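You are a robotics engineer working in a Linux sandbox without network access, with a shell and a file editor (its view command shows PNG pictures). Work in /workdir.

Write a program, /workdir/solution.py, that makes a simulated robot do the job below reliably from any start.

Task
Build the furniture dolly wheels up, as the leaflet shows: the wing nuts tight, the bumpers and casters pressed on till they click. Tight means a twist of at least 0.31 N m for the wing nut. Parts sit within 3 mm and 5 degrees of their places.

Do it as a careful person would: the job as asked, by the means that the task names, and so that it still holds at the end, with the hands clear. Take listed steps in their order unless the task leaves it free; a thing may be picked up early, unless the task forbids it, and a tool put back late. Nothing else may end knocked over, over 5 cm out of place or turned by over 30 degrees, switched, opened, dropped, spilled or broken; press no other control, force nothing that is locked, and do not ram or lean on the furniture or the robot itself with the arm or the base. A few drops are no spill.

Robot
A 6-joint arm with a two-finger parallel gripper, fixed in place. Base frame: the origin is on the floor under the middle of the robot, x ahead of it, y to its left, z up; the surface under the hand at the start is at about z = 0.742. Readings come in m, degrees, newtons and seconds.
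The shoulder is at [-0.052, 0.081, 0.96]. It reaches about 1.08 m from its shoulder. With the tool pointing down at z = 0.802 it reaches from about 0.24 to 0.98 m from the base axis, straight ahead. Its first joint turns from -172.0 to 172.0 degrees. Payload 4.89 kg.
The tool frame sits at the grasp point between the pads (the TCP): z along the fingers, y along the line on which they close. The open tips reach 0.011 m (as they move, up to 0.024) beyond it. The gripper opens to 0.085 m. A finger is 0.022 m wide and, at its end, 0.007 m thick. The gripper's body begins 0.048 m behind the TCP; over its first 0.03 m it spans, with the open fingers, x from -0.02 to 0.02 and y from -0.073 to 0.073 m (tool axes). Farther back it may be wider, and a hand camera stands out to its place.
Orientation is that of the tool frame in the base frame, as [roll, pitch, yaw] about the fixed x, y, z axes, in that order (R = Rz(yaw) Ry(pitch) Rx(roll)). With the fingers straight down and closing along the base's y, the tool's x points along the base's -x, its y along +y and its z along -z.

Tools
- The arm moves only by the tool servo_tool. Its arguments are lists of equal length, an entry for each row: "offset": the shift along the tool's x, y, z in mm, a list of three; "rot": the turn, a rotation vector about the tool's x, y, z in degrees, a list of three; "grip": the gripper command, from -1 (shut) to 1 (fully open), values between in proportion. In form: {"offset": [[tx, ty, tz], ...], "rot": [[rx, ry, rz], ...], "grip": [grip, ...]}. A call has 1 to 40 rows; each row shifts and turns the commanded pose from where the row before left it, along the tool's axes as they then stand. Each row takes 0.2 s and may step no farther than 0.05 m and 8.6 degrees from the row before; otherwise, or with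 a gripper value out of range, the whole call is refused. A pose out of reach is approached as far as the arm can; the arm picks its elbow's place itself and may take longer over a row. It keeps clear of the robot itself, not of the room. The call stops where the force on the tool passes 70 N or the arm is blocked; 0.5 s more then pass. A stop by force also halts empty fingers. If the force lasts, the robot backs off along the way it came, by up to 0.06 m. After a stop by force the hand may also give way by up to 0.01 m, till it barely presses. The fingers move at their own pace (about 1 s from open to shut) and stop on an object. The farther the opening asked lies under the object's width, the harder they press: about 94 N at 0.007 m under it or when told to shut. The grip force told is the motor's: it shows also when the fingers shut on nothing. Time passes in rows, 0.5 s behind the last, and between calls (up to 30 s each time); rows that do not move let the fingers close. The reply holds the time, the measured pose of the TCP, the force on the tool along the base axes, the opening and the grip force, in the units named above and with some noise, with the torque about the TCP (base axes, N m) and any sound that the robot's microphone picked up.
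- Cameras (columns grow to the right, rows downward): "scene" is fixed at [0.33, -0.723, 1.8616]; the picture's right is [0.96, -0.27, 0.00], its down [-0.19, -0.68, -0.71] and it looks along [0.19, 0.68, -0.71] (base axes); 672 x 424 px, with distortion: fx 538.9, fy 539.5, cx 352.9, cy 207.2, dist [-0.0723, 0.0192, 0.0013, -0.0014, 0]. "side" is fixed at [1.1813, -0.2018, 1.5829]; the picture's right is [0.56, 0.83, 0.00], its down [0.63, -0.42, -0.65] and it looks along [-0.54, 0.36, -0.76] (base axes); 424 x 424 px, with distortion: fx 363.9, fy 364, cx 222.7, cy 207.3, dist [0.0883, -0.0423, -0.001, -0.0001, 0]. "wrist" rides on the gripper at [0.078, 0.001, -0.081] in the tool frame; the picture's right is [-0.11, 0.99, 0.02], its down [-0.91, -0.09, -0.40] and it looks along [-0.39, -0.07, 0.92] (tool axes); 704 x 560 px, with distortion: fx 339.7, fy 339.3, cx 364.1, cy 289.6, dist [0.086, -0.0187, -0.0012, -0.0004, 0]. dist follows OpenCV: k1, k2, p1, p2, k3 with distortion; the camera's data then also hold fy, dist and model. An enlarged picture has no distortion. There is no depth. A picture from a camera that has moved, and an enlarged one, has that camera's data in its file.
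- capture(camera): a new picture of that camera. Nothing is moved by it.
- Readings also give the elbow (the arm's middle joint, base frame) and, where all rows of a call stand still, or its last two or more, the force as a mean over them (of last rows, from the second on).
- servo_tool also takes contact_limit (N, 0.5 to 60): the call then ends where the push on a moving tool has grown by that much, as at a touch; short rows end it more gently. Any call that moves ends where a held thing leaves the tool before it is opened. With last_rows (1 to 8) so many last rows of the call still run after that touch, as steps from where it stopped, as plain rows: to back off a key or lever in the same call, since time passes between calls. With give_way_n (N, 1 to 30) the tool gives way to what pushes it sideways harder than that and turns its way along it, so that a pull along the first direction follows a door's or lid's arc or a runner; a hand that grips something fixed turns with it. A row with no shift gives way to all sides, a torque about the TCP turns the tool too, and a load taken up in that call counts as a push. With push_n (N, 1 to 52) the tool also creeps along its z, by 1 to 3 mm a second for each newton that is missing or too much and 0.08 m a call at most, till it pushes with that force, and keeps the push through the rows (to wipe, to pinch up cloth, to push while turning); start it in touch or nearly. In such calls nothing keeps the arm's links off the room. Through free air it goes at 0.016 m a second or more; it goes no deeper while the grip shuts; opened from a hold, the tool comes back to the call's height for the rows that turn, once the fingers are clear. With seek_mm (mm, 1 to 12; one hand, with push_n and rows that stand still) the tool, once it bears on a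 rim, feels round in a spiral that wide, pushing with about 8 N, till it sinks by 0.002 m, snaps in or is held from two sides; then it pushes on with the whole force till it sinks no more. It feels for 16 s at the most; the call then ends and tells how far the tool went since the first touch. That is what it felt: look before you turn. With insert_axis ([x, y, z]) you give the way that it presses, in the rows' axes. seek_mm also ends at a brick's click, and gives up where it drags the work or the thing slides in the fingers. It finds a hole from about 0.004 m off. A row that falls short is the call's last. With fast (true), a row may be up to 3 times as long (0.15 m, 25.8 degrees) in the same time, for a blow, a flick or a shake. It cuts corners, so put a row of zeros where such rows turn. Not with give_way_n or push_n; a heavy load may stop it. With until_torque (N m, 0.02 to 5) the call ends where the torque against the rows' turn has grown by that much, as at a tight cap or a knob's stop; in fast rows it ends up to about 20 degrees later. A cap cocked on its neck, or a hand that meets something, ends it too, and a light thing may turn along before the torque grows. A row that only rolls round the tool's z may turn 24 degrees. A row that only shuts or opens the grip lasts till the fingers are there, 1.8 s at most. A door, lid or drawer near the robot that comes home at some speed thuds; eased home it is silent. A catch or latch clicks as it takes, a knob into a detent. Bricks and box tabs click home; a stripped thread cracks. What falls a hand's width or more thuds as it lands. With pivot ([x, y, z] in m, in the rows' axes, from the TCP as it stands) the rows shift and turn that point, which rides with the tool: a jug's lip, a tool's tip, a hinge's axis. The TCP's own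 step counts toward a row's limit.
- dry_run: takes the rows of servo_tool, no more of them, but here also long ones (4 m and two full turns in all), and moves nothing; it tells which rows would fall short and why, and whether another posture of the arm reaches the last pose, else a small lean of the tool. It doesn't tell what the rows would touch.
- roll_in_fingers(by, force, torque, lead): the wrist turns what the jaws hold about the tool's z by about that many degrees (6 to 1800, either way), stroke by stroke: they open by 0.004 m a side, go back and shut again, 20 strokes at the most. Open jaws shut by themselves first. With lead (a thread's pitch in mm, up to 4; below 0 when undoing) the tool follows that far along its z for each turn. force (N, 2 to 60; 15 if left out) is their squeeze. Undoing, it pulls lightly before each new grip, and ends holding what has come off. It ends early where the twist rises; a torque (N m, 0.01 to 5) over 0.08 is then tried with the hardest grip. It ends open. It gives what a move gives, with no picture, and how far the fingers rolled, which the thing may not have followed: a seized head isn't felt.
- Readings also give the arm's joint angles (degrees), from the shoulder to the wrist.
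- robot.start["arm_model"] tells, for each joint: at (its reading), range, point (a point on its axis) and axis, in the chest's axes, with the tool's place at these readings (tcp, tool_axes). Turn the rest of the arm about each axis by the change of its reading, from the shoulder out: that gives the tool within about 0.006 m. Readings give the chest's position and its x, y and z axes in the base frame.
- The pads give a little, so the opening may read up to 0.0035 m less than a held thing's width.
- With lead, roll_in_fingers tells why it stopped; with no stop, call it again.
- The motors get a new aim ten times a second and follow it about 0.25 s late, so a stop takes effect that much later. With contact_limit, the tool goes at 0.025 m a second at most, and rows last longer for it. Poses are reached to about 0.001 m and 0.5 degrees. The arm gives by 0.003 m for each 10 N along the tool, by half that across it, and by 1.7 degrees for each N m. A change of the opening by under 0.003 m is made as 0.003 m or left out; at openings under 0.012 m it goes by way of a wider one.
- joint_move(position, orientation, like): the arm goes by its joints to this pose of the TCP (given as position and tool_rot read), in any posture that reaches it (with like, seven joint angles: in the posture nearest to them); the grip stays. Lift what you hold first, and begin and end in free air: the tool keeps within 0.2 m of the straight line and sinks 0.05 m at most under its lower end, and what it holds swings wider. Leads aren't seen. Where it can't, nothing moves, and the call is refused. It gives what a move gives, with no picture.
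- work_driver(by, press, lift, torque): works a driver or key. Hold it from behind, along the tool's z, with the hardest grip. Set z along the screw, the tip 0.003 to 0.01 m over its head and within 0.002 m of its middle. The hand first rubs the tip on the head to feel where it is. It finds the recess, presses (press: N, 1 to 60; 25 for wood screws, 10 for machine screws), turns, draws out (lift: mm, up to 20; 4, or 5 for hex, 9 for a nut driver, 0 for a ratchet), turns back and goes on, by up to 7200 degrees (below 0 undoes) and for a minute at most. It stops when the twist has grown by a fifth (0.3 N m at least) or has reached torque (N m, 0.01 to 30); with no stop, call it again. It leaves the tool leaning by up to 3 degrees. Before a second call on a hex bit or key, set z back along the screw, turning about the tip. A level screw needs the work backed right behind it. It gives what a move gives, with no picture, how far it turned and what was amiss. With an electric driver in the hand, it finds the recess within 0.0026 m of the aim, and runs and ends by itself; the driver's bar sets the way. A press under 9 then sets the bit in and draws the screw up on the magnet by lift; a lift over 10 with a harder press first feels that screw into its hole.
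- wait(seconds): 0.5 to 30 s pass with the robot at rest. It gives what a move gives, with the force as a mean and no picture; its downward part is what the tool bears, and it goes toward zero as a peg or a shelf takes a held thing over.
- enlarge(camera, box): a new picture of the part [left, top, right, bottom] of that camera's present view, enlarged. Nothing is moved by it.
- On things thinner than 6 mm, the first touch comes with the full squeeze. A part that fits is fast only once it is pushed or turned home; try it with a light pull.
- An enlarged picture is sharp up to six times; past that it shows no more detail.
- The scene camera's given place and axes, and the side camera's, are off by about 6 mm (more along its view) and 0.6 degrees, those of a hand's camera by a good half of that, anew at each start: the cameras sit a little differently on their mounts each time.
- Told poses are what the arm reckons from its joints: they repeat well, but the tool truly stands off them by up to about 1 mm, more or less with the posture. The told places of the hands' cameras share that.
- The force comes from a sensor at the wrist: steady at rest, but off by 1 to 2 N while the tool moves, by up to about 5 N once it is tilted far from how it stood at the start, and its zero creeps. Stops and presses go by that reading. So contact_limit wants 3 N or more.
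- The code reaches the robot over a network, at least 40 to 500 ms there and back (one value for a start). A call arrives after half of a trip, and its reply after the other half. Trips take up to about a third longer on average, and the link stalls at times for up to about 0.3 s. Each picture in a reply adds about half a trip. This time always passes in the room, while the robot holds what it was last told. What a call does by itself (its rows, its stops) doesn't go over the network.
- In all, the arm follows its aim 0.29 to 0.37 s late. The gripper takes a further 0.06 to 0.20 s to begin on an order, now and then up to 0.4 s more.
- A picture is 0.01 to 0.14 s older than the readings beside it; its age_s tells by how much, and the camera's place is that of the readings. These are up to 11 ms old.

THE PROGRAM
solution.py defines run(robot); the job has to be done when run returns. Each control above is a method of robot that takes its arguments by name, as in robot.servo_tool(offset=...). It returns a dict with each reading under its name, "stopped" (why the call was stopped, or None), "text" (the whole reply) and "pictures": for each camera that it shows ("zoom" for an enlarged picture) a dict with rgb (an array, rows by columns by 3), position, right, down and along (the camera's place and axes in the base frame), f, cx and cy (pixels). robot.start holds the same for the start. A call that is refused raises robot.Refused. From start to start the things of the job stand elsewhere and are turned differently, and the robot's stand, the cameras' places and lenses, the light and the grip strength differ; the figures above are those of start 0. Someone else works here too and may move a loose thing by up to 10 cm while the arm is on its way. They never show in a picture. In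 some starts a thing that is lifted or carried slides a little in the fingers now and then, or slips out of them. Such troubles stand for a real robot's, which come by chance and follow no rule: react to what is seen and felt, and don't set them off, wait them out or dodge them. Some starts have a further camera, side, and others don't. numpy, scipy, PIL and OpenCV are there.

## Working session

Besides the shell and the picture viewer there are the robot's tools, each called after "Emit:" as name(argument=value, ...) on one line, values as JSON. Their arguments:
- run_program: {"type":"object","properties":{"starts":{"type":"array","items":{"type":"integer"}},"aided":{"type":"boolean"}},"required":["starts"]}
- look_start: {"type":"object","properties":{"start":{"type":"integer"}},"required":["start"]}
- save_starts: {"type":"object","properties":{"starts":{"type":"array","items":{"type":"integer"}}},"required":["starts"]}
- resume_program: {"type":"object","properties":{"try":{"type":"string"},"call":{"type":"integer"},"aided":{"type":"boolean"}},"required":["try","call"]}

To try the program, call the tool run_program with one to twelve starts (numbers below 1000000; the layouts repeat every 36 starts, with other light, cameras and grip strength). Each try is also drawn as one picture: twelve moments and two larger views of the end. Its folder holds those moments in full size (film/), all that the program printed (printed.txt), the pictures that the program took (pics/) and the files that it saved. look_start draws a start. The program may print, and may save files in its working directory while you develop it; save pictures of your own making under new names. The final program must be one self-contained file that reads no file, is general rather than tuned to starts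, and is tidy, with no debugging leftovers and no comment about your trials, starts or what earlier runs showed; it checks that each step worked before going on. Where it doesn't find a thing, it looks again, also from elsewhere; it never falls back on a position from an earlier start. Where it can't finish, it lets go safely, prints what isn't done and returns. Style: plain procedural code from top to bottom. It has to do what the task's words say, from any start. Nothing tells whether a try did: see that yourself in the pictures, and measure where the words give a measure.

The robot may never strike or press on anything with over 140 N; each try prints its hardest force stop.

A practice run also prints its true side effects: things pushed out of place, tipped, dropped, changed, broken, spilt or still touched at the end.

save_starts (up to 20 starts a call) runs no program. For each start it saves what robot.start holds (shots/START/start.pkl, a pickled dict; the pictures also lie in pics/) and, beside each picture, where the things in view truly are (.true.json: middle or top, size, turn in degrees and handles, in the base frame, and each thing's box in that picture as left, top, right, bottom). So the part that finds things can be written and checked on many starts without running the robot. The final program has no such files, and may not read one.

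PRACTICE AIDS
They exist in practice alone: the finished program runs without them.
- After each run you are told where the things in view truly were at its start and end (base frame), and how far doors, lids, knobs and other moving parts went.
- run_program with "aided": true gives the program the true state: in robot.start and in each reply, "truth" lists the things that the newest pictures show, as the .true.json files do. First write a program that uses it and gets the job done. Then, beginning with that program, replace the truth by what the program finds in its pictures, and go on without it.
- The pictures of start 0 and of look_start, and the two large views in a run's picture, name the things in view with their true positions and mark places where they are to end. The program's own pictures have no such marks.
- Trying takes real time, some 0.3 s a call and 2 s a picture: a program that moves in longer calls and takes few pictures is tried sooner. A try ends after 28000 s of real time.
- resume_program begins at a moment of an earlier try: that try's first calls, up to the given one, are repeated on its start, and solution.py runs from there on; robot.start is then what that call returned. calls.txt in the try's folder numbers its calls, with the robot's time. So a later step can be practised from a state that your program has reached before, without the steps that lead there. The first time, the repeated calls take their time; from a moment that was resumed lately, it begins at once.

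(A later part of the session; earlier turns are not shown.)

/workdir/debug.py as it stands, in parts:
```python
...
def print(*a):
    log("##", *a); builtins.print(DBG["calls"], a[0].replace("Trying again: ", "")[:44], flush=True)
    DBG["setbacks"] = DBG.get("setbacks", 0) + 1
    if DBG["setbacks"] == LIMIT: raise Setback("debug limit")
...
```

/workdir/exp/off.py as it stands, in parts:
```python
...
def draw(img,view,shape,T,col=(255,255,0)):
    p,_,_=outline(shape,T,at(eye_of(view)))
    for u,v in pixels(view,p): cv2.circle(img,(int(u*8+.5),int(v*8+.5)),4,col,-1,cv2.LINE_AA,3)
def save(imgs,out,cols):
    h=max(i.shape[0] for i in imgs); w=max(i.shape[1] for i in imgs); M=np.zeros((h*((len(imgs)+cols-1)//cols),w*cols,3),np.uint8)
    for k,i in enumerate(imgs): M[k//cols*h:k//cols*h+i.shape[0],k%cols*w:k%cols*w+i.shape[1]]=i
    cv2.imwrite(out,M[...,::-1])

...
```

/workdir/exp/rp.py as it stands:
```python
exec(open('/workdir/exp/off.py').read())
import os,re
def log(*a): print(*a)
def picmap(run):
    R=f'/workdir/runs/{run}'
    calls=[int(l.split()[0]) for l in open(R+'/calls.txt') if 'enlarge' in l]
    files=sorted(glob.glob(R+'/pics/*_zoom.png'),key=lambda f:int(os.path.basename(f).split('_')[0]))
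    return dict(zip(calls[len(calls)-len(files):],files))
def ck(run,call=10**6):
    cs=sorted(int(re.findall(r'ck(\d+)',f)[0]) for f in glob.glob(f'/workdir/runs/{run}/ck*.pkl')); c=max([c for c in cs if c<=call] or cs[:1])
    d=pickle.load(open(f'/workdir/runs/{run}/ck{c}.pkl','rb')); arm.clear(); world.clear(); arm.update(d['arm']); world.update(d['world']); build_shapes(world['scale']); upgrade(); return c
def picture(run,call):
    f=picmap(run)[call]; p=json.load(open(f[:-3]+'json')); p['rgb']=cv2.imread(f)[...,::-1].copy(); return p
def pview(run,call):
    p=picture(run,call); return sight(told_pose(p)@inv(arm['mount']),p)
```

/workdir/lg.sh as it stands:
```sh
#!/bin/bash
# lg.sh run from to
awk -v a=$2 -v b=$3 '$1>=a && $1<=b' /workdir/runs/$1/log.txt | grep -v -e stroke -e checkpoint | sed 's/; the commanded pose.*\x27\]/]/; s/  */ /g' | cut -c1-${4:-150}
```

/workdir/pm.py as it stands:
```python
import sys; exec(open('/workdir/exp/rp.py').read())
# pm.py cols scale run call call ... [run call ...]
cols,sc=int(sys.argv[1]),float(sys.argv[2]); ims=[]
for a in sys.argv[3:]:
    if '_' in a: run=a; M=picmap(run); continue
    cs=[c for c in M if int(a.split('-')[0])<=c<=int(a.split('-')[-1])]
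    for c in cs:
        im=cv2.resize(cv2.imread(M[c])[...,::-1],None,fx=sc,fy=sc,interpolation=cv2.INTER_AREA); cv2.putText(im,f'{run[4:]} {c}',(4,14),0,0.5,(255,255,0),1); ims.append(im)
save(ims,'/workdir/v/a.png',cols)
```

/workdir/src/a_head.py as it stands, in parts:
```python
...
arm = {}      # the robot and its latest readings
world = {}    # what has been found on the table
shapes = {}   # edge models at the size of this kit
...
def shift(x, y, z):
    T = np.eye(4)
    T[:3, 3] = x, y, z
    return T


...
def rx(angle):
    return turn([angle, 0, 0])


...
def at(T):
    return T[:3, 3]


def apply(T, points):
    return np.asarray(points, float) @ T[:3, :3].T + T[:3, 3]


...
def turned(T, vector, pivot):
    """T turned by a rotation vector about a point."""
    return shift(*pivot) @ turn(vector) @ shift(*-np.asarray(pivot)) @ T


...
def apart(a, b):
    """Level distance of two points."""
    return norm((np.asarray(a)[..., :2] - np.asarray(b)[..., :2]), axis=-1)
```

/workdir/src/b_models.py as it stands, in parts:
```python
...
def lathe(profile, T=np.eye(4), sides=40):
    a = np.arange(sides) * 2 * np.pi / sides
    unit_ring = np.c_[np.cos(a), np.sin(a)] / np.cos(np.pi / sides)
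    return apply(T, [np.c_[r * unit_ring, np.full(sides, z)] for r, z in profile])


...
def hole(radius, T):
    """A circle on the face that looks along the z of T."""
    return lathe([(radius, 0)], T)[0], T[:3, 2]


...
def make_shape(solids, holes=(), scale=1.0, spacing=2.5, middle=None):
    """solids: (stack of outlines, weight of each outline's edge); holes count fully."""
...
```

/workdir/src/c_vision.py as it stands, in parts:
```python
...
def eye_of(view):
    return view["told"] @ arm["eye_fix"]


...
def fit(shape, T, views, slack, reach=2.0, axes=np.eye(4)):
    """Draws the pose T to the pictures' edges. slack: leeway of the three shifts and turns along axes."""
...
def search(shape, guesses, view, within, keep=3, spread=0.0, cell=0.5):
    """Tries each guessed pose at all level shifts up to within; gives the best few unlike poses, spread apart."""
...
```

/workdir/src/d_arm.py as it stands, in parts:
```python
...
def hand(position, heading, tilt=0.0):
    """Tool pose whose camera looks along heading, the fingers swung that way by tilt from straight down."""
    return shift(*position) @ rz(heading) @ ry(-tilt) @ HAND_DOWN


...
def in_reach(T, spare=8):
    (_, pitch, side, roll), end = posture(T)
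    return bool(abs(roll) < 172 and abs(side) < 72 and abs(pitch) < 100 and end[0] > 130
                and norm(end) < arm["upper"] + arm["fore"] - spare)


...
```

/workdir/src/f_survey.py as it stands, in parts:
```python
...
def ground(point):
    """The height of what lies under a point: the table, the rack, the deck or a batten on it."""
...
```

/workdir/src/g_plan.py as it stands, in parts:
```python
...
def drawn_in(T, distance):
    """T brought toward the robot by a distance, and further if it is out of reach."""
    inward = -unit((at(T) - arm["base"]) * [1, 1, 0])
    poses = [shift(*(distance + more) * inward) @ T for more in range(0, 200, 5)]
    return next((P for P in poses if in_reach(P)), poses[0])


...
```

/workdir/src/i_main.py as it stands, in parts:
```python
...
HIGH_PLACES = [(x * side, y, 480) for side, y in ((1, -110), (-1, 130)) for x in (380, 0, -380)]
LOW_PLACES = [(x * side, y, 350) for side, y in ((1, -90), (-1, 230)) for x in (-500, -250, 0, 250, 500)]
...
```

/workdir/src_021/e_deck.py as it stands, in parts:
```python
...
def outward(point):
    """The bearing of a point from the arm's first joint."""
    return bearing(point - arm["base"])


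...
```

Emit:
run_program(starts=[3,8,15,2,7,11])

```text
start 3: the program ran to its end; ended at 2367 s after 1322 calls; force stops 0; side effects: none; picture: runs/027_start3/film.png
truly, at the start (base frame, m): caster batten middle [0.337, 0.641, 0.752], turned 40.0 degrees; caster batten middle [0.287, 0.766, 0.752], turned 36.0 degrees; washer middle [0.672, 0.125, 0.761], turned -58.0 degrees; washer middle [0.734, 0.182, 0.761], turned 131.0 degrees; washer middle [0.797, 0.239, 0.761], turned 130.0 degrees; washer middle [0.86, 0.296, 0.761], turned -32.0 degrees; corner bumper middle [0.291, 0.48, 0.747], turned -133.0 degrees; wing nut middle [0.852, 0.038, 0.75], turned 44.0 degrees; caster middle [0.381, 0.357, 0.755], turned -164.0 degrees; corner bumper middle [0.12, 0.784, 0.747], turned -177.0 degrees; wing nut middle [0.761, 0.013, 0.75], turned -69.0 degrees; caster middle [1.004, 0.211, 0.755], turned 78.0 degrees; corner bumper middle [0.471, 0.795, 0.747], turned -70.0 degrees; wing nut middle [0.524, 0.22, 0.75], turned 108.0 degrees; caster middle [0.785, 0.509, 0.755], turned 10.0 degrees; corner bumper middle [0.157, 0.873, 0.747], turned -32.0 degrees
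truly, at the end (base frame, m): caster batten middle [0.579, 0.525, 0.771], turned -47.0 degrees; caster batten middle [0.482, 0.435, 0.771], turned -47.0 degrees; washer middle [0.544, 0.562, 0.784], turned -33.0 degrees; washer middle [0.448, 0.473, 0.784], turned 171.0 degrees; washer middle [0.614, 0.488, 0.784], turned 147.0 degrees; washer middle [0.518, 0.398, 0.784], turned -13.0 degrees; corner bumper middle [0.744, 0.423, 0.766], turned 169.0 degrees; wing nut middle [0.614, 0.487, 0.797], turned 61.0 degrees; caster middle [0.674, 0.424, 0.8], turned -47.0 degrees; corner bumper middle [0.572, 0.263, 0.766], turned 126.0 degrees; wing nut middle [0.448, 0.472, 0.797], turned 81.0 degrees; caster middle [0.392, 0.532, 0.8], turned -48.0 degrees; corner bumper middle [0.318, 0.536, 0.766], turned -75.0 degrees; wing nut middle [0.544, 0.562, 0.797], turned 79.0 degrees; caster middle [0.576, 0.333, 0.8], turned -48.0 degrees; corner bumper middle [0.49, 0.696, 0.766], turned -8.0 degrees
277 forced drop bumper.
282 the bumper is not on its place.
324 the bumper is not where it was seen.
436 forced drop batten.
441 the batten is not on its place.
478 the batten slipped out of the fingers.
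483 the batten is not on its place.
520 forced drop washer.
525 the washer is not on its place.
549 the washer slipped out of the fingers.
658 forced drop nut.
663 the nut is not on its place.
678 forced drop nut.
755 the nut slipped out of the fingers.
760 the nut is not on its place.
983 forced drop caster.
988 the caster is not on its place.
1083 the caster slipped out of the fingers.
1227 the caster slipped out of the fingers.
1266 the caster slipped out of the fingers.
1322 The dolly is built.

start 8: the program crashed; ended at 3019 s after 2076 calls; force stops 0; side effects: none; picture: runs/027_start8/film.png
truly, at the start (base frame, m): caster batten middle [0.534, 0.538, 0.754], turned 26.0 degrees; caster batten middle [0.663, 0.74, 0.754], turned -147.0 degrees; washer middle [0.733, -0.018, 0.762], turned 123.0 degrees; washer middle [0.802, 0.024, 0.762], turned 123.0 degrees; washer middle [0.871, 0.065, 0.762], turned 137.0 degrees; washer middle [0.941, 0.108, 0.762], turned -39.0 degrees; corner bumper middle [0.454, 0.583, 0.749], turned -41.0 degrees; wing nut middle [0.628, 0.079, 0.752], turned 82.0 degrees; caster middle [1.022, 0.212, 0.757], turned 67.0 degrees; corner bumper middle [0.416, 0.786, 0.749], turned 60.0 degrees; wing nut middle [0.894, -0.02, 0.76], turned 46.0 degrees; caster middle [0.764, 0.087, 0.779], turned -59.0 degrees; corner bumper middle [0.359, 0.627, 0.749], turned 2.0 degrees; wing nut middle [0.665, -0.04, 0.752], turned -67.0 degrees; caster middle [0.817, 0.424, 0.757], turned 17.0 degrees; corner bumper middle [0.605, 0.833, 0.749], turned 131.0 degrees
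truly, at the end (base frame, m): caster batten middle [0.534, 0.538, 0.754], turned 26.0 degrees; caster batten middle [0.663, 0.74, 0.754], turned -147.0 degrees; washer middle [0.733, -0.018, 0.762], turned 123.0 degrees; washer middle [0.802, 0.024, 0.762], turned 123.0 degrees; washer middle [0.871, 0.065, 0.762], turned 137.0 degrees; washer middle [0.941, 0.108, 0.762], turned -39.0 degrees; corner bumper middle [0.861, 0.242, 0.767], turned -81.0 degrees; wing nut middle [0.628, 0.079, 0.752], turned 82.0 degrees; caster middle [1.022, 0.212, 0.757], turned 67.0 degrees; corner bumper middle [0.667, 0.13, 0.767], turned -2.0 degrees; wing nut middle [0.894, -0.02, 0.76], turned 46.0 degrees; caster middle [0.764, 0.087, 0.779], turned -59.0 degrees; corner bumper middle [0.684, 0.55, 0.767], turned -33.0 degrees; wing nut middle [0.665, -0.04, 0.752], turned -67.0 degrees; caster middle [0.817, 0.424, 0.757], turned 17.0 degrees; corner bumper middle [0.605, 0.833, 0.749], turned 131.0 degrees
183 forced drop bumper.
188 the bumper is not on its place.
348 the bumper does not go home.
417 the bumper does not go home.
486 the bumper does not go home.
555 the bumper does not go home.
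624 the bumper does not go home.
693 the bumper does not go home.
762 the bumper does not go home.
831 the bumper does not go home.
900 the bumper does not go home.
969 the bumper does not go home.
1038 the bumper does not go home.
1107 the bumper does not go home.
1176 the bumper does not go home.
1245 the bumper does not go home.
1314 the bumper does not go home.
1383 the bumper does not go home.
1452 the bumper does not go home.
1521 the bumper does not go home.
1590 the bumper does not go home.
1659 the bumper does not go home.
1728 the bumper does not go home.
1797 the bumper does not go home.
1866 the bumper does not go home.
1935 the bumper does not go home.
2004 the bumper does not go home.
2073 the bumper does not go home.
2074 Giving up: too many attempts with the bumper
2076 Not done: 2 x bumper, 2 x batten, 4 x washer
Traceback (most recent call last):
  File "solution.py", line 1824, in run
    _run(Counted(robot))
    ~~~~^^^^^^^^^^^^^^^^
  File "solution.py", line 1790, in run
    print("Not done: " + ", ".join(left) + "." if left else "The dolly is built.")
    ~~~~~^^^^^^^^^^^^^^^^^^^^^^^^^^^^^^^^^^^^^^^^^^^^^^^^^^^^^^^^^^^^^^^^^^^^^^^^^
  File "solution.py", line 1803, in print
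    if DBG["setbacks"] == LIMIT: raise Setback("debug limit")
                                 ^^^^^^^^^^^^^^^^^^^^^^^^^^^^
<run_path>.Setback: debug limit

start 15: the program crashed; ended at 3127 s after 2027 calls; force stops 0; side effects: none; picture: runs/027_start15/film.png
truly, at the start (base frame, m): caster batten middle [0.627, 0.253, 0.757], turned 5.0 degrees; caster batten middle [0.604, 0.323, 0.757], turned 5.0 degrees; washer middle [0.512, -0.363, 0.765], turned 108.0 degrees; washer middle [0.593, -0.35, 0.765], turned -61.0 degrees; washer middle [0.672, -0.336, 0.765], turned -76.0 degrees; washer middle [0.752, -0.321, 0.765], turned 99.0 degrees; corner bumper middle [0.675, 0.527, 0.752], turned -169.0 degrees; wing nut middle [0.509, -0.486, 0.755], turned -21.0 degrees; caster middle [0.457, -0.189, 0.759], turned 114.0 degrees; corner bumper middle [0.499, 0.402, 0.752], turned 103.0 degrees; wing nut middle [0.59, -0.521, 0.755], turned 40.0 degrees; caster middle [0.705, -0.511, 0.759], turned 11.0 degrees; corner bumper middle [0.418, 0.495, 0.752], turned -170.0 degrees; wing nut middle [0.888, -0.28, 0.755], turned -104.0 degrees; caster middle [0.8, 0.082, 0.759], turned 47.0 degrees; corner bumper middle [0.787, 0.426, 0.752], turned 81.0 degrees
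truly, at the end (base frame, m): caster batten middle [0.627, 0.253, 0.757], turned 5.0 degrees; caster batten middle [0.604, 0.323, 0.757], turned 5.0 degrees; washer middle [0.512, -0.363, 0.765], turned 108.0 degrees; washer middle [0.593, -0.35, 0.765], turned -61.0 degrees; washer middle [0.672, -0.336, 0.765], turned -76.0 degrees; washer middle [0.752, -0.321, 0.765], turned 99.0 degrees; corner bumper middle [0.675, 0.527, 0.752], turned -169.0 degrees; wing nut middle [0.509, -0.486, 0.755], turned -21.0 degrees; caster middle [0.457, -0.189, 0.759], turned 114.0 degrees; corner bumper middle [0.767, -0.156, 0.77], turned 49.0 degrees; wing nut middle [0.59, -0.521, 0.755], turned 40.0 degrees; caster middle [0.705, -0.511, 0.759], turned 11.0 degrees; corner bumper middle [0.553, -0.219, 0.77], turned 50.0 degrees; wing nut middle [0.888, -0.28, 0.755], turned -104.0 degrees; caster middle [0.8, 0.082, 0.759], turned 47.0 degrees; corner bumper middle [0.787, 0.426, 0.752], turned 81.0 degrees
195 forced drop bumper.
200 the bumper is not on its place.
210 the bumper is not where it was seen.
301 the bumper does not go home.
370 the bumper does not go home.
439 the bumper does not go home.
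508 the bumper does not go home.
577 the bumper does not go home.
646 the bumper does not go home.
715 the bumper does not go home.
784 the bumper does not go home.
853 the bumper does not go home.
922 the bumper does not go home.
991 the bumper does not go home.
1060 the bumper does not go home.
1129 the bumper does not go home.
1198 the bumper does not go home.
1267 the bumper does not go home.
1336 the bumper does not go home.
1405 the bumper does not go home.
1474 the bumper does not go home.
1543 the bumper does not go home.
1612 the bumper does not go home.
1681 the bumper does not go home.
1750 the bumper does not go home.
1819 the bumper does not go home.
1888 the bumper does not go home.
1957 the bumper does not go home.
2026 the bumper does not go home.
2027 Giving up: too many attempts with the bumper
Traceback (most recent call last):
  File "solution.py", line 1779, in run
    build()
    ~~~~~^^
  File "solution.py", line 1772, in build
    raise Setback("too many attempts with the %ss" % kind)
<run_path>.Setback: too many attempts with the bumpers

During handling of the above exception, another exception occurred:

Traceback (most recent call last):
  File "solution.py", line 1824, in run
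    _run(Counted(robot))
    ~~~~^^^^^^^^^^^^^^^^
  File "solution.py", line 1781, in run
    print("Giving up: %s." % setback)
    ~~~~~^^^^^^^^^^^^^^^^^^^^^^^^^^^^
  File "solution.py", line 1803, in print
    if DBG["setbacks"] == LIMIT: raise Setback("debug limit")
                                 ^^^^^^^^^^^^^^^^^^^^^^^^^^^^
<run_path>.Setback: debug limit

start 2: the program ran to its end; ended at 2814 s after 1556 calls; force stops 0; side effects: dolly batten2 was dropped, not set down; picture: runs/027_start2/film.png
truly, at the start (base frame, m): caster batten middle [0.351, 0.624, 0.75], turned 48.0 degrees; caster batten middle [0.312, 0.688, 0.75], turned 45.0 degrees; washer middle [0.71, 0.094, 0.758], turned -46.0 degrees; washer middle [0.772, 0.156, 0.758], turned 128.0 degrees; washer middle [0.831, 0.217, 0.758], turned -45.0 degrees; washer middle [0.893, 0.277, 0.758], turned 117.0 degrees; corner bumper middle [0.224, 0.829, 0.744], turned -152.0 degrees; wing nut middle [0.823, 0.162, 0.756], turned -58.0 degrees; caster middle [0.653, 0.15, 0.777], turned -45.0 degrees; corner bumper middle [0.148, 0.667, 0.744], turned -22.0 degrees; wing nut middle [0.992, 0.315, 0.748], turned -67.0 degrees; caster middle [0.714, 0.211, 0.777], turned -45.0 degrees; corner bumper middle [0.511, 0.829, 0.744], turned 133.0 degrees; wing nut middle [0.902, 0.045, 0.748], turned -116.0 degrees; caster middle [0.914, 0.423, 0.753], turned -125.0 degrees; corner bumper middle [0.426, 0.877, 0.744], turned 69.0 degrees
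truly, at the end (base frame, m): caster batten middle [0.608, 0.492, 0.769], turned -44.0 degrees; caster batten middle [0.398, 0.603, 0.779], turned 15.0 degrees; washer middle [0.712, 0.097, 0.758], turned -46.0 degrees; washer middle [0.77, 0.156, 0.758], turned 128.0 degrees; washer middle [0.834, 0.219, 0.758], turned -48.0 degrees; washer middle [0.896, 0.278, 0.758], turned 116.0 degrees; corner bumper middle [0.613, 0.226, 0.764], turned 125.0 degrees; wing nut middle [0.824, 0.165, 0.756], turned -58.0 degrees; caster middle [0.257, 0.733, 0.753], turned 36.0 degrees; corner bumper middle [0.781, 0.398, 0.764], turned -88.0 degrees; wing nut middle [0.992, 0.315, 0.748], turned -67.0 degrees; caster middle [0.376, 0.825, 0.753], turned -44.0 degrees; corner bumper middle [0.509, 0.664, 0.764], turned 177.0 degrees; wing nut middle [0.902, 0.045, 0.748], turned -116.0 degrees; caster middle [0.914, 0.423, 0.753], turned -125.0 degrees; corner bumper middle [0.341, 0.492, 0.764], turned 53.0 degrees
177 forced drop bumper.
182 the bumper is not on its place.
356 forced drop batten.
361 the batten is not on its place.
450 the hand has no free way.
558 forced drop caster.
667 the hand has no free way.
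759 the hand has no free way.
851 the hand has no free way.
1037 the hand has no free way.
1123 the hand has no free way.
1215 the hand has no free way.
1301 the hand has no free way.
1354 the fingers did not shut on the washer.
1369 the fingers did not shut on the washer.
1385 the fingers did not shut on the washer.
1400 the fingers did not shut on the washer.
1415 the fingers did not shut on the washer.
1431 the fingers did not shut on the washer.
1446 the fingers did not shut on the washer.
1461 the fingers did not shut on the washer.
1477 the fingers did not shut on the washer.
1491 the fingers did not shut on the washer.
1506 the fingers did not shut on the washer.
1521 the fingers did not shut on the washer.
1537 the fingers did not shut on the washer.
1552 the fingers did not shut on the washer.
1554 Giving up: too many attempts with the batten
1556 Not done: 1 x batten, 4 x washer, 4 x nut, 4

start 7: the program ran to its end; ended at 2963 s after 1976 calls; force stops 1, the hardest at 70 N; side effects: none; picture: runs/027_start7/film.png
truly, at the start (base frame, m): caster batten middle [0.07, 0.645, 0.749], turned 57.0 degrees; caster batten middle [-0.025, 0.692, 0.749], turned 52.0 degrees; washer middle [0.462, 0.178, 0.757], turned -53.0 degrees; washer middle [0.505, 0.239, 0.757], turned -47.0 degrees; washer middle [0.548, 0.299, 0.757], turned 141.0 degrees; washer middle [0.591, 0.359, 0.757], turned -41.0 degrees; corner bumper middle [-0.126, 0.665, 0.745], turned -60.0 degrees; wing nut middle [0.732, 0.371, 0.748], turned -174.0 degrees; caster middle [0.213, 0.347, 0.752], turned 145.0 degrees; corner bumper middle [-0.124, 0.766, 0.745], turned 126.0 degrees; wing nut middle [0.684, 0.198, 0.748], turned 1.0 degrees; caster middle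 [0.45, 0.278, 0.773], turned -35.0 degrees; corner bumper middle [-0.017, 0.889, 0.745], turned 22.0 degrees; wing nut middle [0.62, 0.559, 0.748], turned -4.0 degrees; caster middle [0.741, 0.274, 0.752], turned -159.0 degrees; corner bumper middle [0.09, 0.92, 0.745], turned 158.0 degrees
truly, at the end (base frame, m): caster batten middle [0.07, 0.646, 0.749], turned 56.0 degrees; caster batten middle [-0.025, 0.692, 0.749], turned 52.0 degrees; washer middle [0.462, 0.178, 0.757], turned -53.0 degrees; washer middle [0.505, 0.239, 0.757], turned -47.0 degrees; washer middle [0.548, 0.299, 0.757], turned 141.0 degrees; washer middle [0.591, 0.359, 0.757], turned -41.0 degrees; corner bumper middle [0.487, 0.464, 0.762], turned -132.0 degrees; wing nut middle [0.732, 0.371, 0.748], turned -174.0 degrees; caster middle [0.213, 0.347, 0.752], turned 145.0 degrees; corner bumper middle [0.124, 0.592, 0.761], turned -40.0 degrees; wing nut middle [0.684, 0.198, 0.748], turned 1.0 degrees; caster middle [0.45, 0.278, 0.773], turned -35.0 degrees; corner bumper middle [0.326, 0.336, 0.762], turned -40.0 degrees; wing nut middle [0.62, 0.559, 0.748], turned -4.0 degrees; caster middle [0.741, 0.274, 0.752], turned -159.0 degrees; corner bumper middle [0.285, 0.719, 0.762], turned 146.0 degrees
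203 forced drop bumper.
208 the bumper is not on its place.
386 the bumper does not go home.
455 the bumper does not go home.
524 the bumper does not go home.
593 the bumper does not go home.
662 the bumper does not go home.
731 the bumper does not go home.
800 the bumper does not go home.
869 the bumper does not go home.
938 the bumper does not go home.
1007 the bumper does not go home.
1076 the bumper does not go home.
1145 the bumper does not go home.
1214 the bumper does not go home.
1283 the bumper does not go home.
1352 the bumper does not go home.
1421 the bumper does not go home.
1490 the bumper does not go home.
1559 the bumper does not go home.
1628 the bumper does not go home.
1697 the bumper does not go home.
1766 the bumper does not go home.
1835 the bumper does not go home.
1904 the bumper does not go home.
1973 the bumper does not go home.
1974 Giving up: too many attempts with the bumper
1976 Not done: 1 x bumper, 2 x batten, 4 x washer

start 11: the program ran to its end; ended at 1830 s after 990 calls; force stops 0; side effects: none; picture: runs/027_start11/film.png
truly, at the start (base frame, m): caster batten middle [0.338, 0.662, 0.748], turned 41.0 degrees; caster batten middle [0.302, 0.729, 0.748], turned 44.0 degrees; washer middle [0.617, 0.134, 0.756], turned -37.0 degrees; washer middle [0.684, 0.182, 0.756], turned 124.0 degrees; washer middle [0.751, 0.227, 0.756], turned -64.0 degrees; washer middle [0.817, 0.275, 0.756], turned 105.0 degrees; corner bumper middle [0.115, 0.768, 0.742], turned -177.0 degrees; wing nut middle [0.681, 0.122, 0.754], turned -97.0 degrees; caster middle [0.572, 0.195, 0.773], turned -55.0 degrees; corner bumper middle [0.144, 0.839, 0.742], turned 92.0 degrees; wing nut middle [0.714, -0.005, 0.746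], turned -66.0 degrees; caster middle [0.652, 0.599, 0.75], turned -97.0 degrees; corner bumper middle [0.21, 0.8, 0.742], turned 55.0 degrees; wing nut middle [0.855, 0.2, 0.754], turned -142.0 degrees; caster middle [0.861, 0.421, 0.75], turned 167.0 degrees; corner bumper middle [0.299, 0.831, 0.742], turned -109.0 degrees
truly, at the end (base frame, m): caster batten middle [0.466, 0.428, 0.766], turned -52.0 degrees; caster batten middle [0.565, 0.506, 0.766], turned -52.0 degrees; washer middle [0.535, 0.545, 0.778], turned -29.0 degrees; washer middle [0.435, 0.466, 0.778], turned -170.0 degrees; washer middle [0.595, 0.467, 0.778], turned -38.0 degrees; washer middle [0.496, 0.388, 0.778], turned 130.0 degrees; corner bumper middle [0.538, 0.255, 0.761], turned 111.0 degrees; wing nut middle [0.535, 0.545, 0.79], turned 133.0 degrees; caster middle [0.649, 0.401, 0.794], turned -52.0 degrees; corner bumper middle [0.492, 0.678, 0.761], turned 59.0 degrees; wing nut middle [0.435, 0.466, 0.79], turned -44.0 degrees; caster middle [0.486, 0.606, 0.794], turned -52.0 degrees; corner bumper middle [0.716, 0.396, 0.761], turned -133.0 degrees; wing nut middle [0.596, 0.468, 0.79], turned 123.0 degrees; caster middle [0.387, 0.528, 0.794], turned -52.0 degrees; corner bumper middle [0.315, 0.537, 0.761], turned -120.0 degrees
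154 the bumper is not where it was seen.
170 forced drop bumper.
175 the bumper is not on its place.
328 forced drop batten.
333 the batten is not on its place.
418 forced drop washer.
424 the washer is not on its place.
709 forced drop nut.
714 the nut is not on its place.
812 forced drop caster.
817 the caster is not on its place.
990 The dolly is built.
```

```bash
cd /workdir; ./lg.sh 027_start8 255 302 170; echo; ./lg.sh 027_start15 215 255 170; echo; ./lg.sh 027_start7 300 340 170
```

```text
257 267s ! ['heard: snap'] [666.9 129.2 799. ] [-4.2 -0.4 18.8]
257 267s press 22 [-4.7 0.2 18. ] [-0.5 0. -1.1] True
262 273s check deck [-0.3 -0.4 -0. ] [ 0. 0. -0.] 0.81
263 273s on seat bumper [-0.2 -0. 1. ] [-0. 0. -0.7] 0.93
263 273s plan bumper [126. 200. 0.] 44.42 9.43 1.2 [13. 12. 0. -2.] [ 31. 11. 5. -24.]
266 278s confirm bumper [0.1 0. 0. ] [ 0. -0. -1.] 0.68
268 279s confirm bumper [ 0.3 -0. 0. ] [ 0. -0. -0.] 0.68
270 283s gripped bumper 44.4 44.42 70.6 [-0.2 -0.4 0.2]
271 283s in hand [ 0. -0.1 0. ] [ 0. -0. 0.] [-0.4 -0.1 0.4] [ 0. 0.2 -0. ] 0.69
274 288s check grip [-0. 0. 0.] [ 0.1 -0.1 -0. ] 0.66 44.4 0
275 288s check deck [ 0.4 -0.3 -0.2] [-0. 0. -0.1] 0.93
276 288s marks [[-0.0, -0.0, 0.0, 0.87]]
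278 292s slid on [0.2 0.3 0.3] 14.44 0.0 [ 0.1 -0.4 3.5]
283 298s check deck [0.2 0. 0. ] [0. 0. 0.] 0.88
284 298s on seat bumper [-0.3 0. 1. ] [0. 0. 0.5] 0.73
289 308s press 22 [-4.2 -2.9 16.5] [ 0. -0.1 -0.1] False
290 310s press 34 [-5.1 -3. 30.4] [ 0. -0.1 -0.1] False
291 311s press 46 [-7.6 -4.7 41.4] [ 0. -0.1 -0.1] False
292 313s press 54 [-4.6 -1.4 49.3] [-0.1 -0.1 -0.1] False
293 315s press 60 [-5.3 -4.6 58.2] [-0.1 -0.1 -0.1] False
294 316s press 64 [-3.8 -2.9 61.4] [-0.1 -0.1 -0.1] False
295 318s press 67 [-2.8 -1.6 66.2] [-0.1 -0.1 -0.1] False
300 324s check deck [ 0.2 -0.2 -0. ] [ 0. 0. -0.] 0.88
301 324s on seat bumper [-0.2 0.2 1. ] [0. 0. 0.] 0.72

216 232s found bumper [-254.4 -114.9 -0. ] 1.0 1.0
216 232s plan bumper [-254. -115. -0.] 44.16 9.57 0.0 [10. 0. -0. -5.] [-38. 0. 0. 11.]
219 236s confirm bumper [0.2 0.2 0. ] [-0. 0. -0.2] 0.66
221 238s confirm bumper [ 0. -0.1 0. ] [-0. 0. -0.1] 0.72
223 243s gripped bumper 43.2 44.16 40.6 [ 0.5 -0.1 0.4]
224 243s in hand [ 0.3 -0.1 0. ] [-0. 0. -0.1] [-0.2 -0.1 0.2] [-0.1 0.4 -0.1] 0.72
227 249s check grip [0. 0. 0.] [ 0. 0. -0.] 0.71 43.2 0
228 249s check deck [-0.1 0.2 -0.1] [ 0. -0. 0.] 0.9
229 249s marks [[-0.2, 0.1, 0.0, 0.88]]
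231 255s slid on [ 0. -0. -0.1] 14.35 0.0 [-0.4 -0.4 2.6]
236 261s check deck [ 0.1 -0.2 -0.2] [ 0. 0. -0.] 0.9
237 261s on seat bumper [-0.7 0.1 1. ] [-0. 0. 0.1] 0.66
242 271s press 22 [-4.5 3.7 22.1] [ 0. 0. -0.1] False
243 273s press 34 [-4.9 3.5 34.1] [ 0. 0. -0.1] False
244 275s press 46 [-2.4 4.8 45.8] [-0.1 0. -0.1] False
245 277s press 54 [-3.7 5.8 53.1] [ 0. 0. -0.1] False
246 278s press 60 [-5.1 3.1 60.1] [ 0. 0. -0.1] False
247 280s press 64 [-1.8 3.1 64.3] [-0.1 0. -0.1] False
248 282s press 67 [-0.1 1.7 66.2] [-0.1 0. -0.1] False
253 288s check deck [ 0.1 0.2 -0.3] [0.1 0. 0. ] 0.91
254 288s on seat bumper [-0.7 -0. 1. ] [-0. 0. 0.] 0.67

301 337s found bumper [-120.8 -180.5 0. ] 1.0 1.0
301 337s plan bumper [-121. -180. 0.] 40.64 9.31 0.0 [71. 0. 0. -4.] [71. 0. 0. -4.]
304 340s confirm bumper [0.4 0.1 0. ] [ 0. -0. -0.2] 0.79
306 342s confirm bumper [-0.2 0.1 0. ] [ 0. -0. -0.1] 0.75
308 347s gripped bumper 40.0 40.64 70.7 [-0.1 0.1 0.1]
309 347s in hand [-0.5 0.2 0. ] [ 0. -0. 0.] [-0.1 -0.4 0.4] [-0.2 -0. -0. ] 0.68
312 350s check grip [-0. 0. -0.] [-0.1 -0. 0. ] 0.69 40.0 0
313 350s check deck [-0.1 0.3 0. ] [-0.1 0. 0. ] 0.98
314 350s marks [[-0.2, -0.0, 0.0, 0.84]]
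316 356s slid on [-0.2 -0.2 -0.3] 13.21 0.0 [-0.2 -0.6 2.9]
321 361s check deck [0.2 0. 0. ] [-0.1 0. -0. ] 0.88
322 361s on seat bumper [-0.2 -0.6 1. ] [-0. 0. -0.3] 0.75
327 372s press 22 [-1.8 -5.7 21.4] [ 0. 0. -0.1] False
328 373s press 34 [-2.5 -5.7 32.8] [ 0. 0. -0.1] False
329 375s press 46 [-3.4 -6.3 46.5] [ 0. 0. -0.1] False
330 377s press 54 [-1.4 -5.5 52.8] [ 0. 0.1 -0.1] False
331 378s press 60 [-1.9 -6.9 59.8] [ 0. 0.1 -0.1] False
332 380s press 64 [-1.9 -3.5 63.6] [ 0. 0.1 -0.1] False
333 382s press 67 [-1.9 -2.5 65.6] [ 0. 0.1 -0.1] False
338 388s check deck [0.1 0.1 0.1] [-0.1 0. -0. ] 0.87
339 388s on seat bumper [-0.2 -0.4 1. ] [-0. 0. -0.3] 0.76
```

```bash
cd /workdir && python3 pm.py 4 0.42 027_start8 263 266 268 284 027_start15 221 237 027_start7 306 322 && grep -n "confirm bumper" runs/027_start{15,7}/log.txt | cut -c1-120 | head -20
```

```text
runs/027_start15/log.txt:29:153 140s confirm bumper [0.6 0.2 0. ] [-0.   0.  -0.2] 0.95
runs/027_start15/log.txt:30:155 141s confirm bumper [0.  0.2 0. ] [ 0.  -0.  -0.2] 0.98
runs/027_start15/log.txt:48:188 194s confirm bumper [ 0.3  0.1 -0. ] [-0.   0.   0.9] 0.98
runs/027_start15/log.txt:49:190 195s confirm bumper [-0.  0. -0.] [-0.   0.   0.2] 0.92
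runs/027_start15/log.txt:61:208 222s confirm bumper [0.1 0.1 0. ] [ 0.  -0.   0.5] 0.63
runs/027_start15/log.txt:62:210 223s confirm bumper [-1.  -0.2 -0. ] [ 0. -0. -0.] 0.22
runs/027_start15/log.txt:67:219 236s confirm bumper [0.2 0.2 0. ] [-0.   0.  -0.2] 0.66
runs/027_start15/log.txt:68:221 238s confirm bumper [ 0.  -0.1  0. ] [-0.   0.  -0.1] 0.72
runs/027_start7/log.txt:35:162 131s confirm bumper [0.  0.4 0. ] [0.  0.  0.1] 1.0
runs/027_start7/log.txt:36:164 133s confirm bumper [-0.   0.3  0. ] [ 0.  0. -0.] 1.0
runs/027_start7/log.txt:53:196 181s confirm bumper [0.1 0.7 0. ] [ 0.   0.  -0.5] 0.98
runs/027_start7/log.txt:54:198 183s confirm bumper [0.2 0.1 0. ] [ 0.  -0.   0.2] 0.91
runs/027_start7/log.txt:68:221 221s confirm bumper [0.3 0.8 0. ] [0.  0.  0.2] 0.96
runs/027_start7/log.txt:69:223 223s confirm bumper [-0.   0.1  0. ] [0.  0.  0.1] 0.87
runs/027_start7/log.txt:85:254 269s confirm bumper [0.5 0.4 0. ] [ 0.   0.  -0.4] 0.9
runs/027_start7/log.txt:86:256 270s confirm bumper [-0.1  0.4  0. ] [ 0. -0.  0.] 0.91
runs/027_start7/log.txt:101:286 311s confirm bumper [-0.1 -0.   0. ] [ 0.  -0.   0.1] 0.94
runs/027_start7/log.txt:102:288 313s confirm bumper [ 0.2 -0.2  0. ] [ 0. -0. -0.] 0.97
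runs/027_start7/log.txt:109:304 340s confirm bumper [0.4 0.1 0. ] [ 0.  -0.  -0.2] 0.79
runs/027_start7/log.txt:110:306 342s confirm bumper [-0.2  0.1  0. ] [ 0.  -0.  -0.1] 0.75
```

View /workdir/v/a.png

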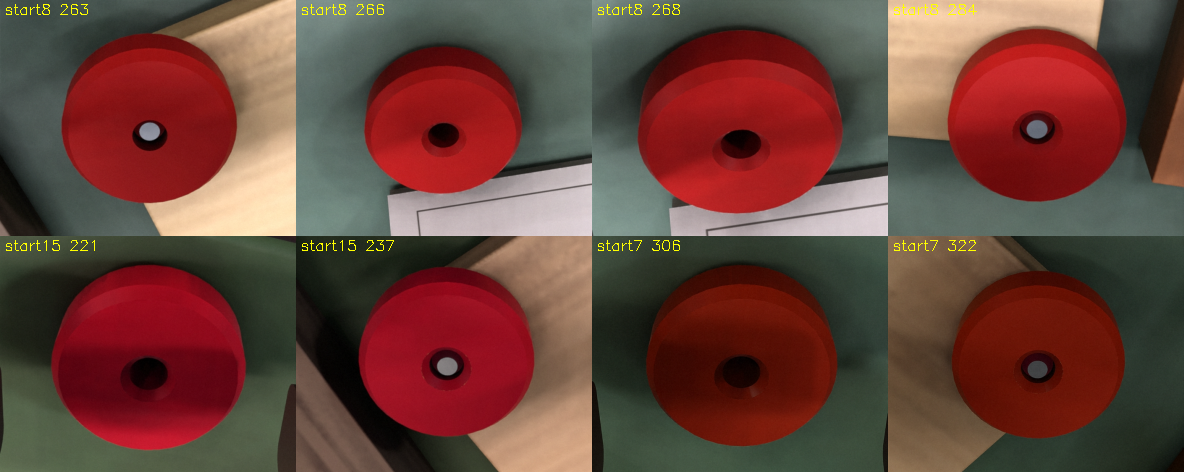

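```bash
cd /workdir && cat > exp/t10.py <<'EOF'
exec(open('/workdir/exp/rp.py').read())
import itertools
for run in sorted(os.listdir('/workdir/runs')):
    if not run.startswith(('027','021')): continue
    out=[]
    for l in open(f'/workdir/runs/{run}/log.txt'):
        if 'confirm bumper' not in l: continue
        c=int(l.split()[0]); 
        if not out: ck(run,c); arm['gap']=58; arm['held']=None; s=world['scale']; sh=make_shape([(lathe([(20, 0), (22, 3), (22, 13), (20, 16)]), (0.7, 0.5, 0.5, 0.7))],[hole(4.3, shift(0, 0, 16)), hole(5.8, rx(180))],s)
        v=pview(run,c); E=eye_of(v); d=E[:3,:3]@np.r_[(v['size']/2-v['centre'])/v['f'],1]; mid=at(E)+d*(world['level']+8-E[2,3])/d[2]
        G=shift(*mid[:2],ground(mid)); S=search(sh,[G],v,15,2)
        if not S: continue
        T,a=max((fit(sh,T,[v],(3,3,0,0,0,0)) for T in S),key=lambda r:r[1])
        _,b=fit(sh,T@turned(np.eye(4),[180,0,0],sh['middle']),[v],(3,3,0,0,0,0),1.0)
        out.append('%d:%d/%d'%(c,a*100,b*100)+('*' if b>a else ''))
    print(run,' '.join(out))
EOF
python3 exp/t10.py; ./lg.sh 027_start2 352 470 170 | grep -v -e rack
```

```text
021_start1 146:95/65 148:93/71 178:98/64 180:92/70 211:98/68 213:98/72 244:96/65 246:97/62
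021_start12 159:98/60 170:99/59 172:99/61 204:98/60 206:93/58 237:96/62 239:95/58 272:96/62 274:98/65
021_start14 279:90/56 281:94/63 329:100/60 331:97/62 361:99/60 363:97/62 393:97/60 395:95/60
021_start15 133:97/59 135:98/63 168:97/58 170:93/56 203:99/60 205:98/60 237:99/60 239:94/61
021_start16 140:99/59 142:98/58 175:98/58 177:99/59 207:99/59 209:96/57 241:99/59 243:96/56
021_start17 139:99/59 141:98/58 159:93/55 161:92/52 192:99/59 194:99/58 226:100/59 228:98/57 260:100/60 262:98/60
021_start18 304:92/54 306:95/57 336:100/60 338:97/59 368:99/59 370:97/58 401:99/59 403:99/61
021_start3 257:92/55 259:95/56 289:97/58 291:95/54 321:98/57 323:96/57 353:99/59 355:99/59
021_start5 126:99/60 128:90/50 159:99/60 161:91/51 192:98/57 194:96/57 225:96/55 227:94/55
021_start6 288:97/57 290:100/59 308:99/59 310:99/58 329:98/59 331:97/57 350:99/59 352:97/57 371:98/59 373:96/58
021_start8 261:99/59 263:93/56 293:97/57 295:97/59 325:98/59 327:92/57 357:96/57 359:94/57
021_start9 175:100/61 177:97/59 208:97/59 210:96/58 243:97/61 245:95/58 276:90/50 278:96/62
027_start11 152:100/61 163:98/59 165:94/57 183:97/61 185:98/62 217:95/57 219:91/56 251:98/59 253:93/55 286:98/61 288:94/63
027_start15 153:96/57 155:97/64 188:98/58 190:96/59 208:61/75* 210:39/29 219:65/80* 221:70/89*
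027_start2 170:91/56 172:93/59 191:91/54 193:93/56 226:96/58 228:88/53 259:94/59 261:98/64 293:93/56 295:96/66
027_start3 270:91/52 272:97/58 290:95/57 292:96/56 322:98/58 324:11/9 333:98/58 335:97/56 365:96/57 367:96/57 397:100/60 399:99/59
027_start7 162:100/60 164:100/61 196:97/59 198:92/60 221:96/60 223:89/59 254:92/57 256:92/61 304:75/96* 306:71/92*
027_start8 176:99/59 178:94/56 202:96/56 204:97/58 234:99/60 236:92/56 266:63/93* 268:62/94*
353 371s gripped batten 43.2 43.23 39.3 [ 0.1 0.5 -0.1]
354 371s in hand [ 0. 0. -0.] [-0. 0. 0.] [ 0.1 -0. -0.1] [-0.2 -0.2 -0. ] 1.0
356 376s FORCED batten [-174. -6. 139.3]
356 376s ## Trying again: forced drop batten.
360 381s check deck [-0.1 -0.3 0.1] [-0.1 0.1 0. ] 0.87
361 381s on seat batten [-0.4 -0.1 -0. ] [-0. -0. -0.7] 0.22
361 381s ## Trying again: the batten is not on its place.
368 385s lead batten 0.9
374 403s inspect batten [-246.2 -45. 19.8] 0.75 True [[0.96, 0.12, -0.25, 378.54], [0.25, -0.02, 0.97, 592.1], [0.11, -0.99, -0.05, 745.1]]
374 403s found batten [-233.4 -21.6 9.6] -0.05 0.79
374 403s plan batten [-233. -22. 10.] None
413 455s lead batten 0.81
419 469s inspect batten [ 404.1 -219.2 31.5] 0.76 True [[-0.72, 0.08, 0.69, 667.94], [0.7, 0.08, 0.71, 8.53], [-0.0, 0.99, -0.11, 715.25]]
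419 469s found batten [ 381.2 -237.4 -20.2] -0.11 0.79
419 469s plan batten [ 381. -237. -20.] None
450 519s no route 40.0 -99.0
450 519s ## Trying again: the hand has no free way.
```

```bash
cd /workdir && cat > exp/t11.py <<'EOF'
exec(open('/workdir/exp/rp.py').read())
run='027_start2'; ck(run,365); arm['gap']=85; arm['held']=None
M=picmap(run); cs=[c for c in M if 362<=c<=374]; print(cs)
T=np.array([[0.96, 0.12, -0.25, 378.54], [0.25, -0.02, 0.97, 592.1], [0.11, -0.99, -0.05, 745.1],[0,0,0,1]])
ims=[]
for c in cs[-2:]+[419]:
    v=pview(run,c); im=v['rgb'].copy(); draw(im,v,shapes['batten'],T); ims.append(cv2.resize(im,None,fx=.6,fy=.6,interpolation=cv2.INTER_AREA))
save(ims,'/workdir/v/a.png',3)
for P in (HIGH_PLACES,LOW_PLACES):
    print([(p,int(apart(q,arm['base']))) for p,q in zip(P,apply(world['bench'],P)) if not in_reach(drawn_in(hand(q,outward(q)),0))])
EOF
python3 exp/t11.py
```

```text
[365, 366, 367, 368, 371, 374]
[]
[((500, 230, 350), 1052)]
```

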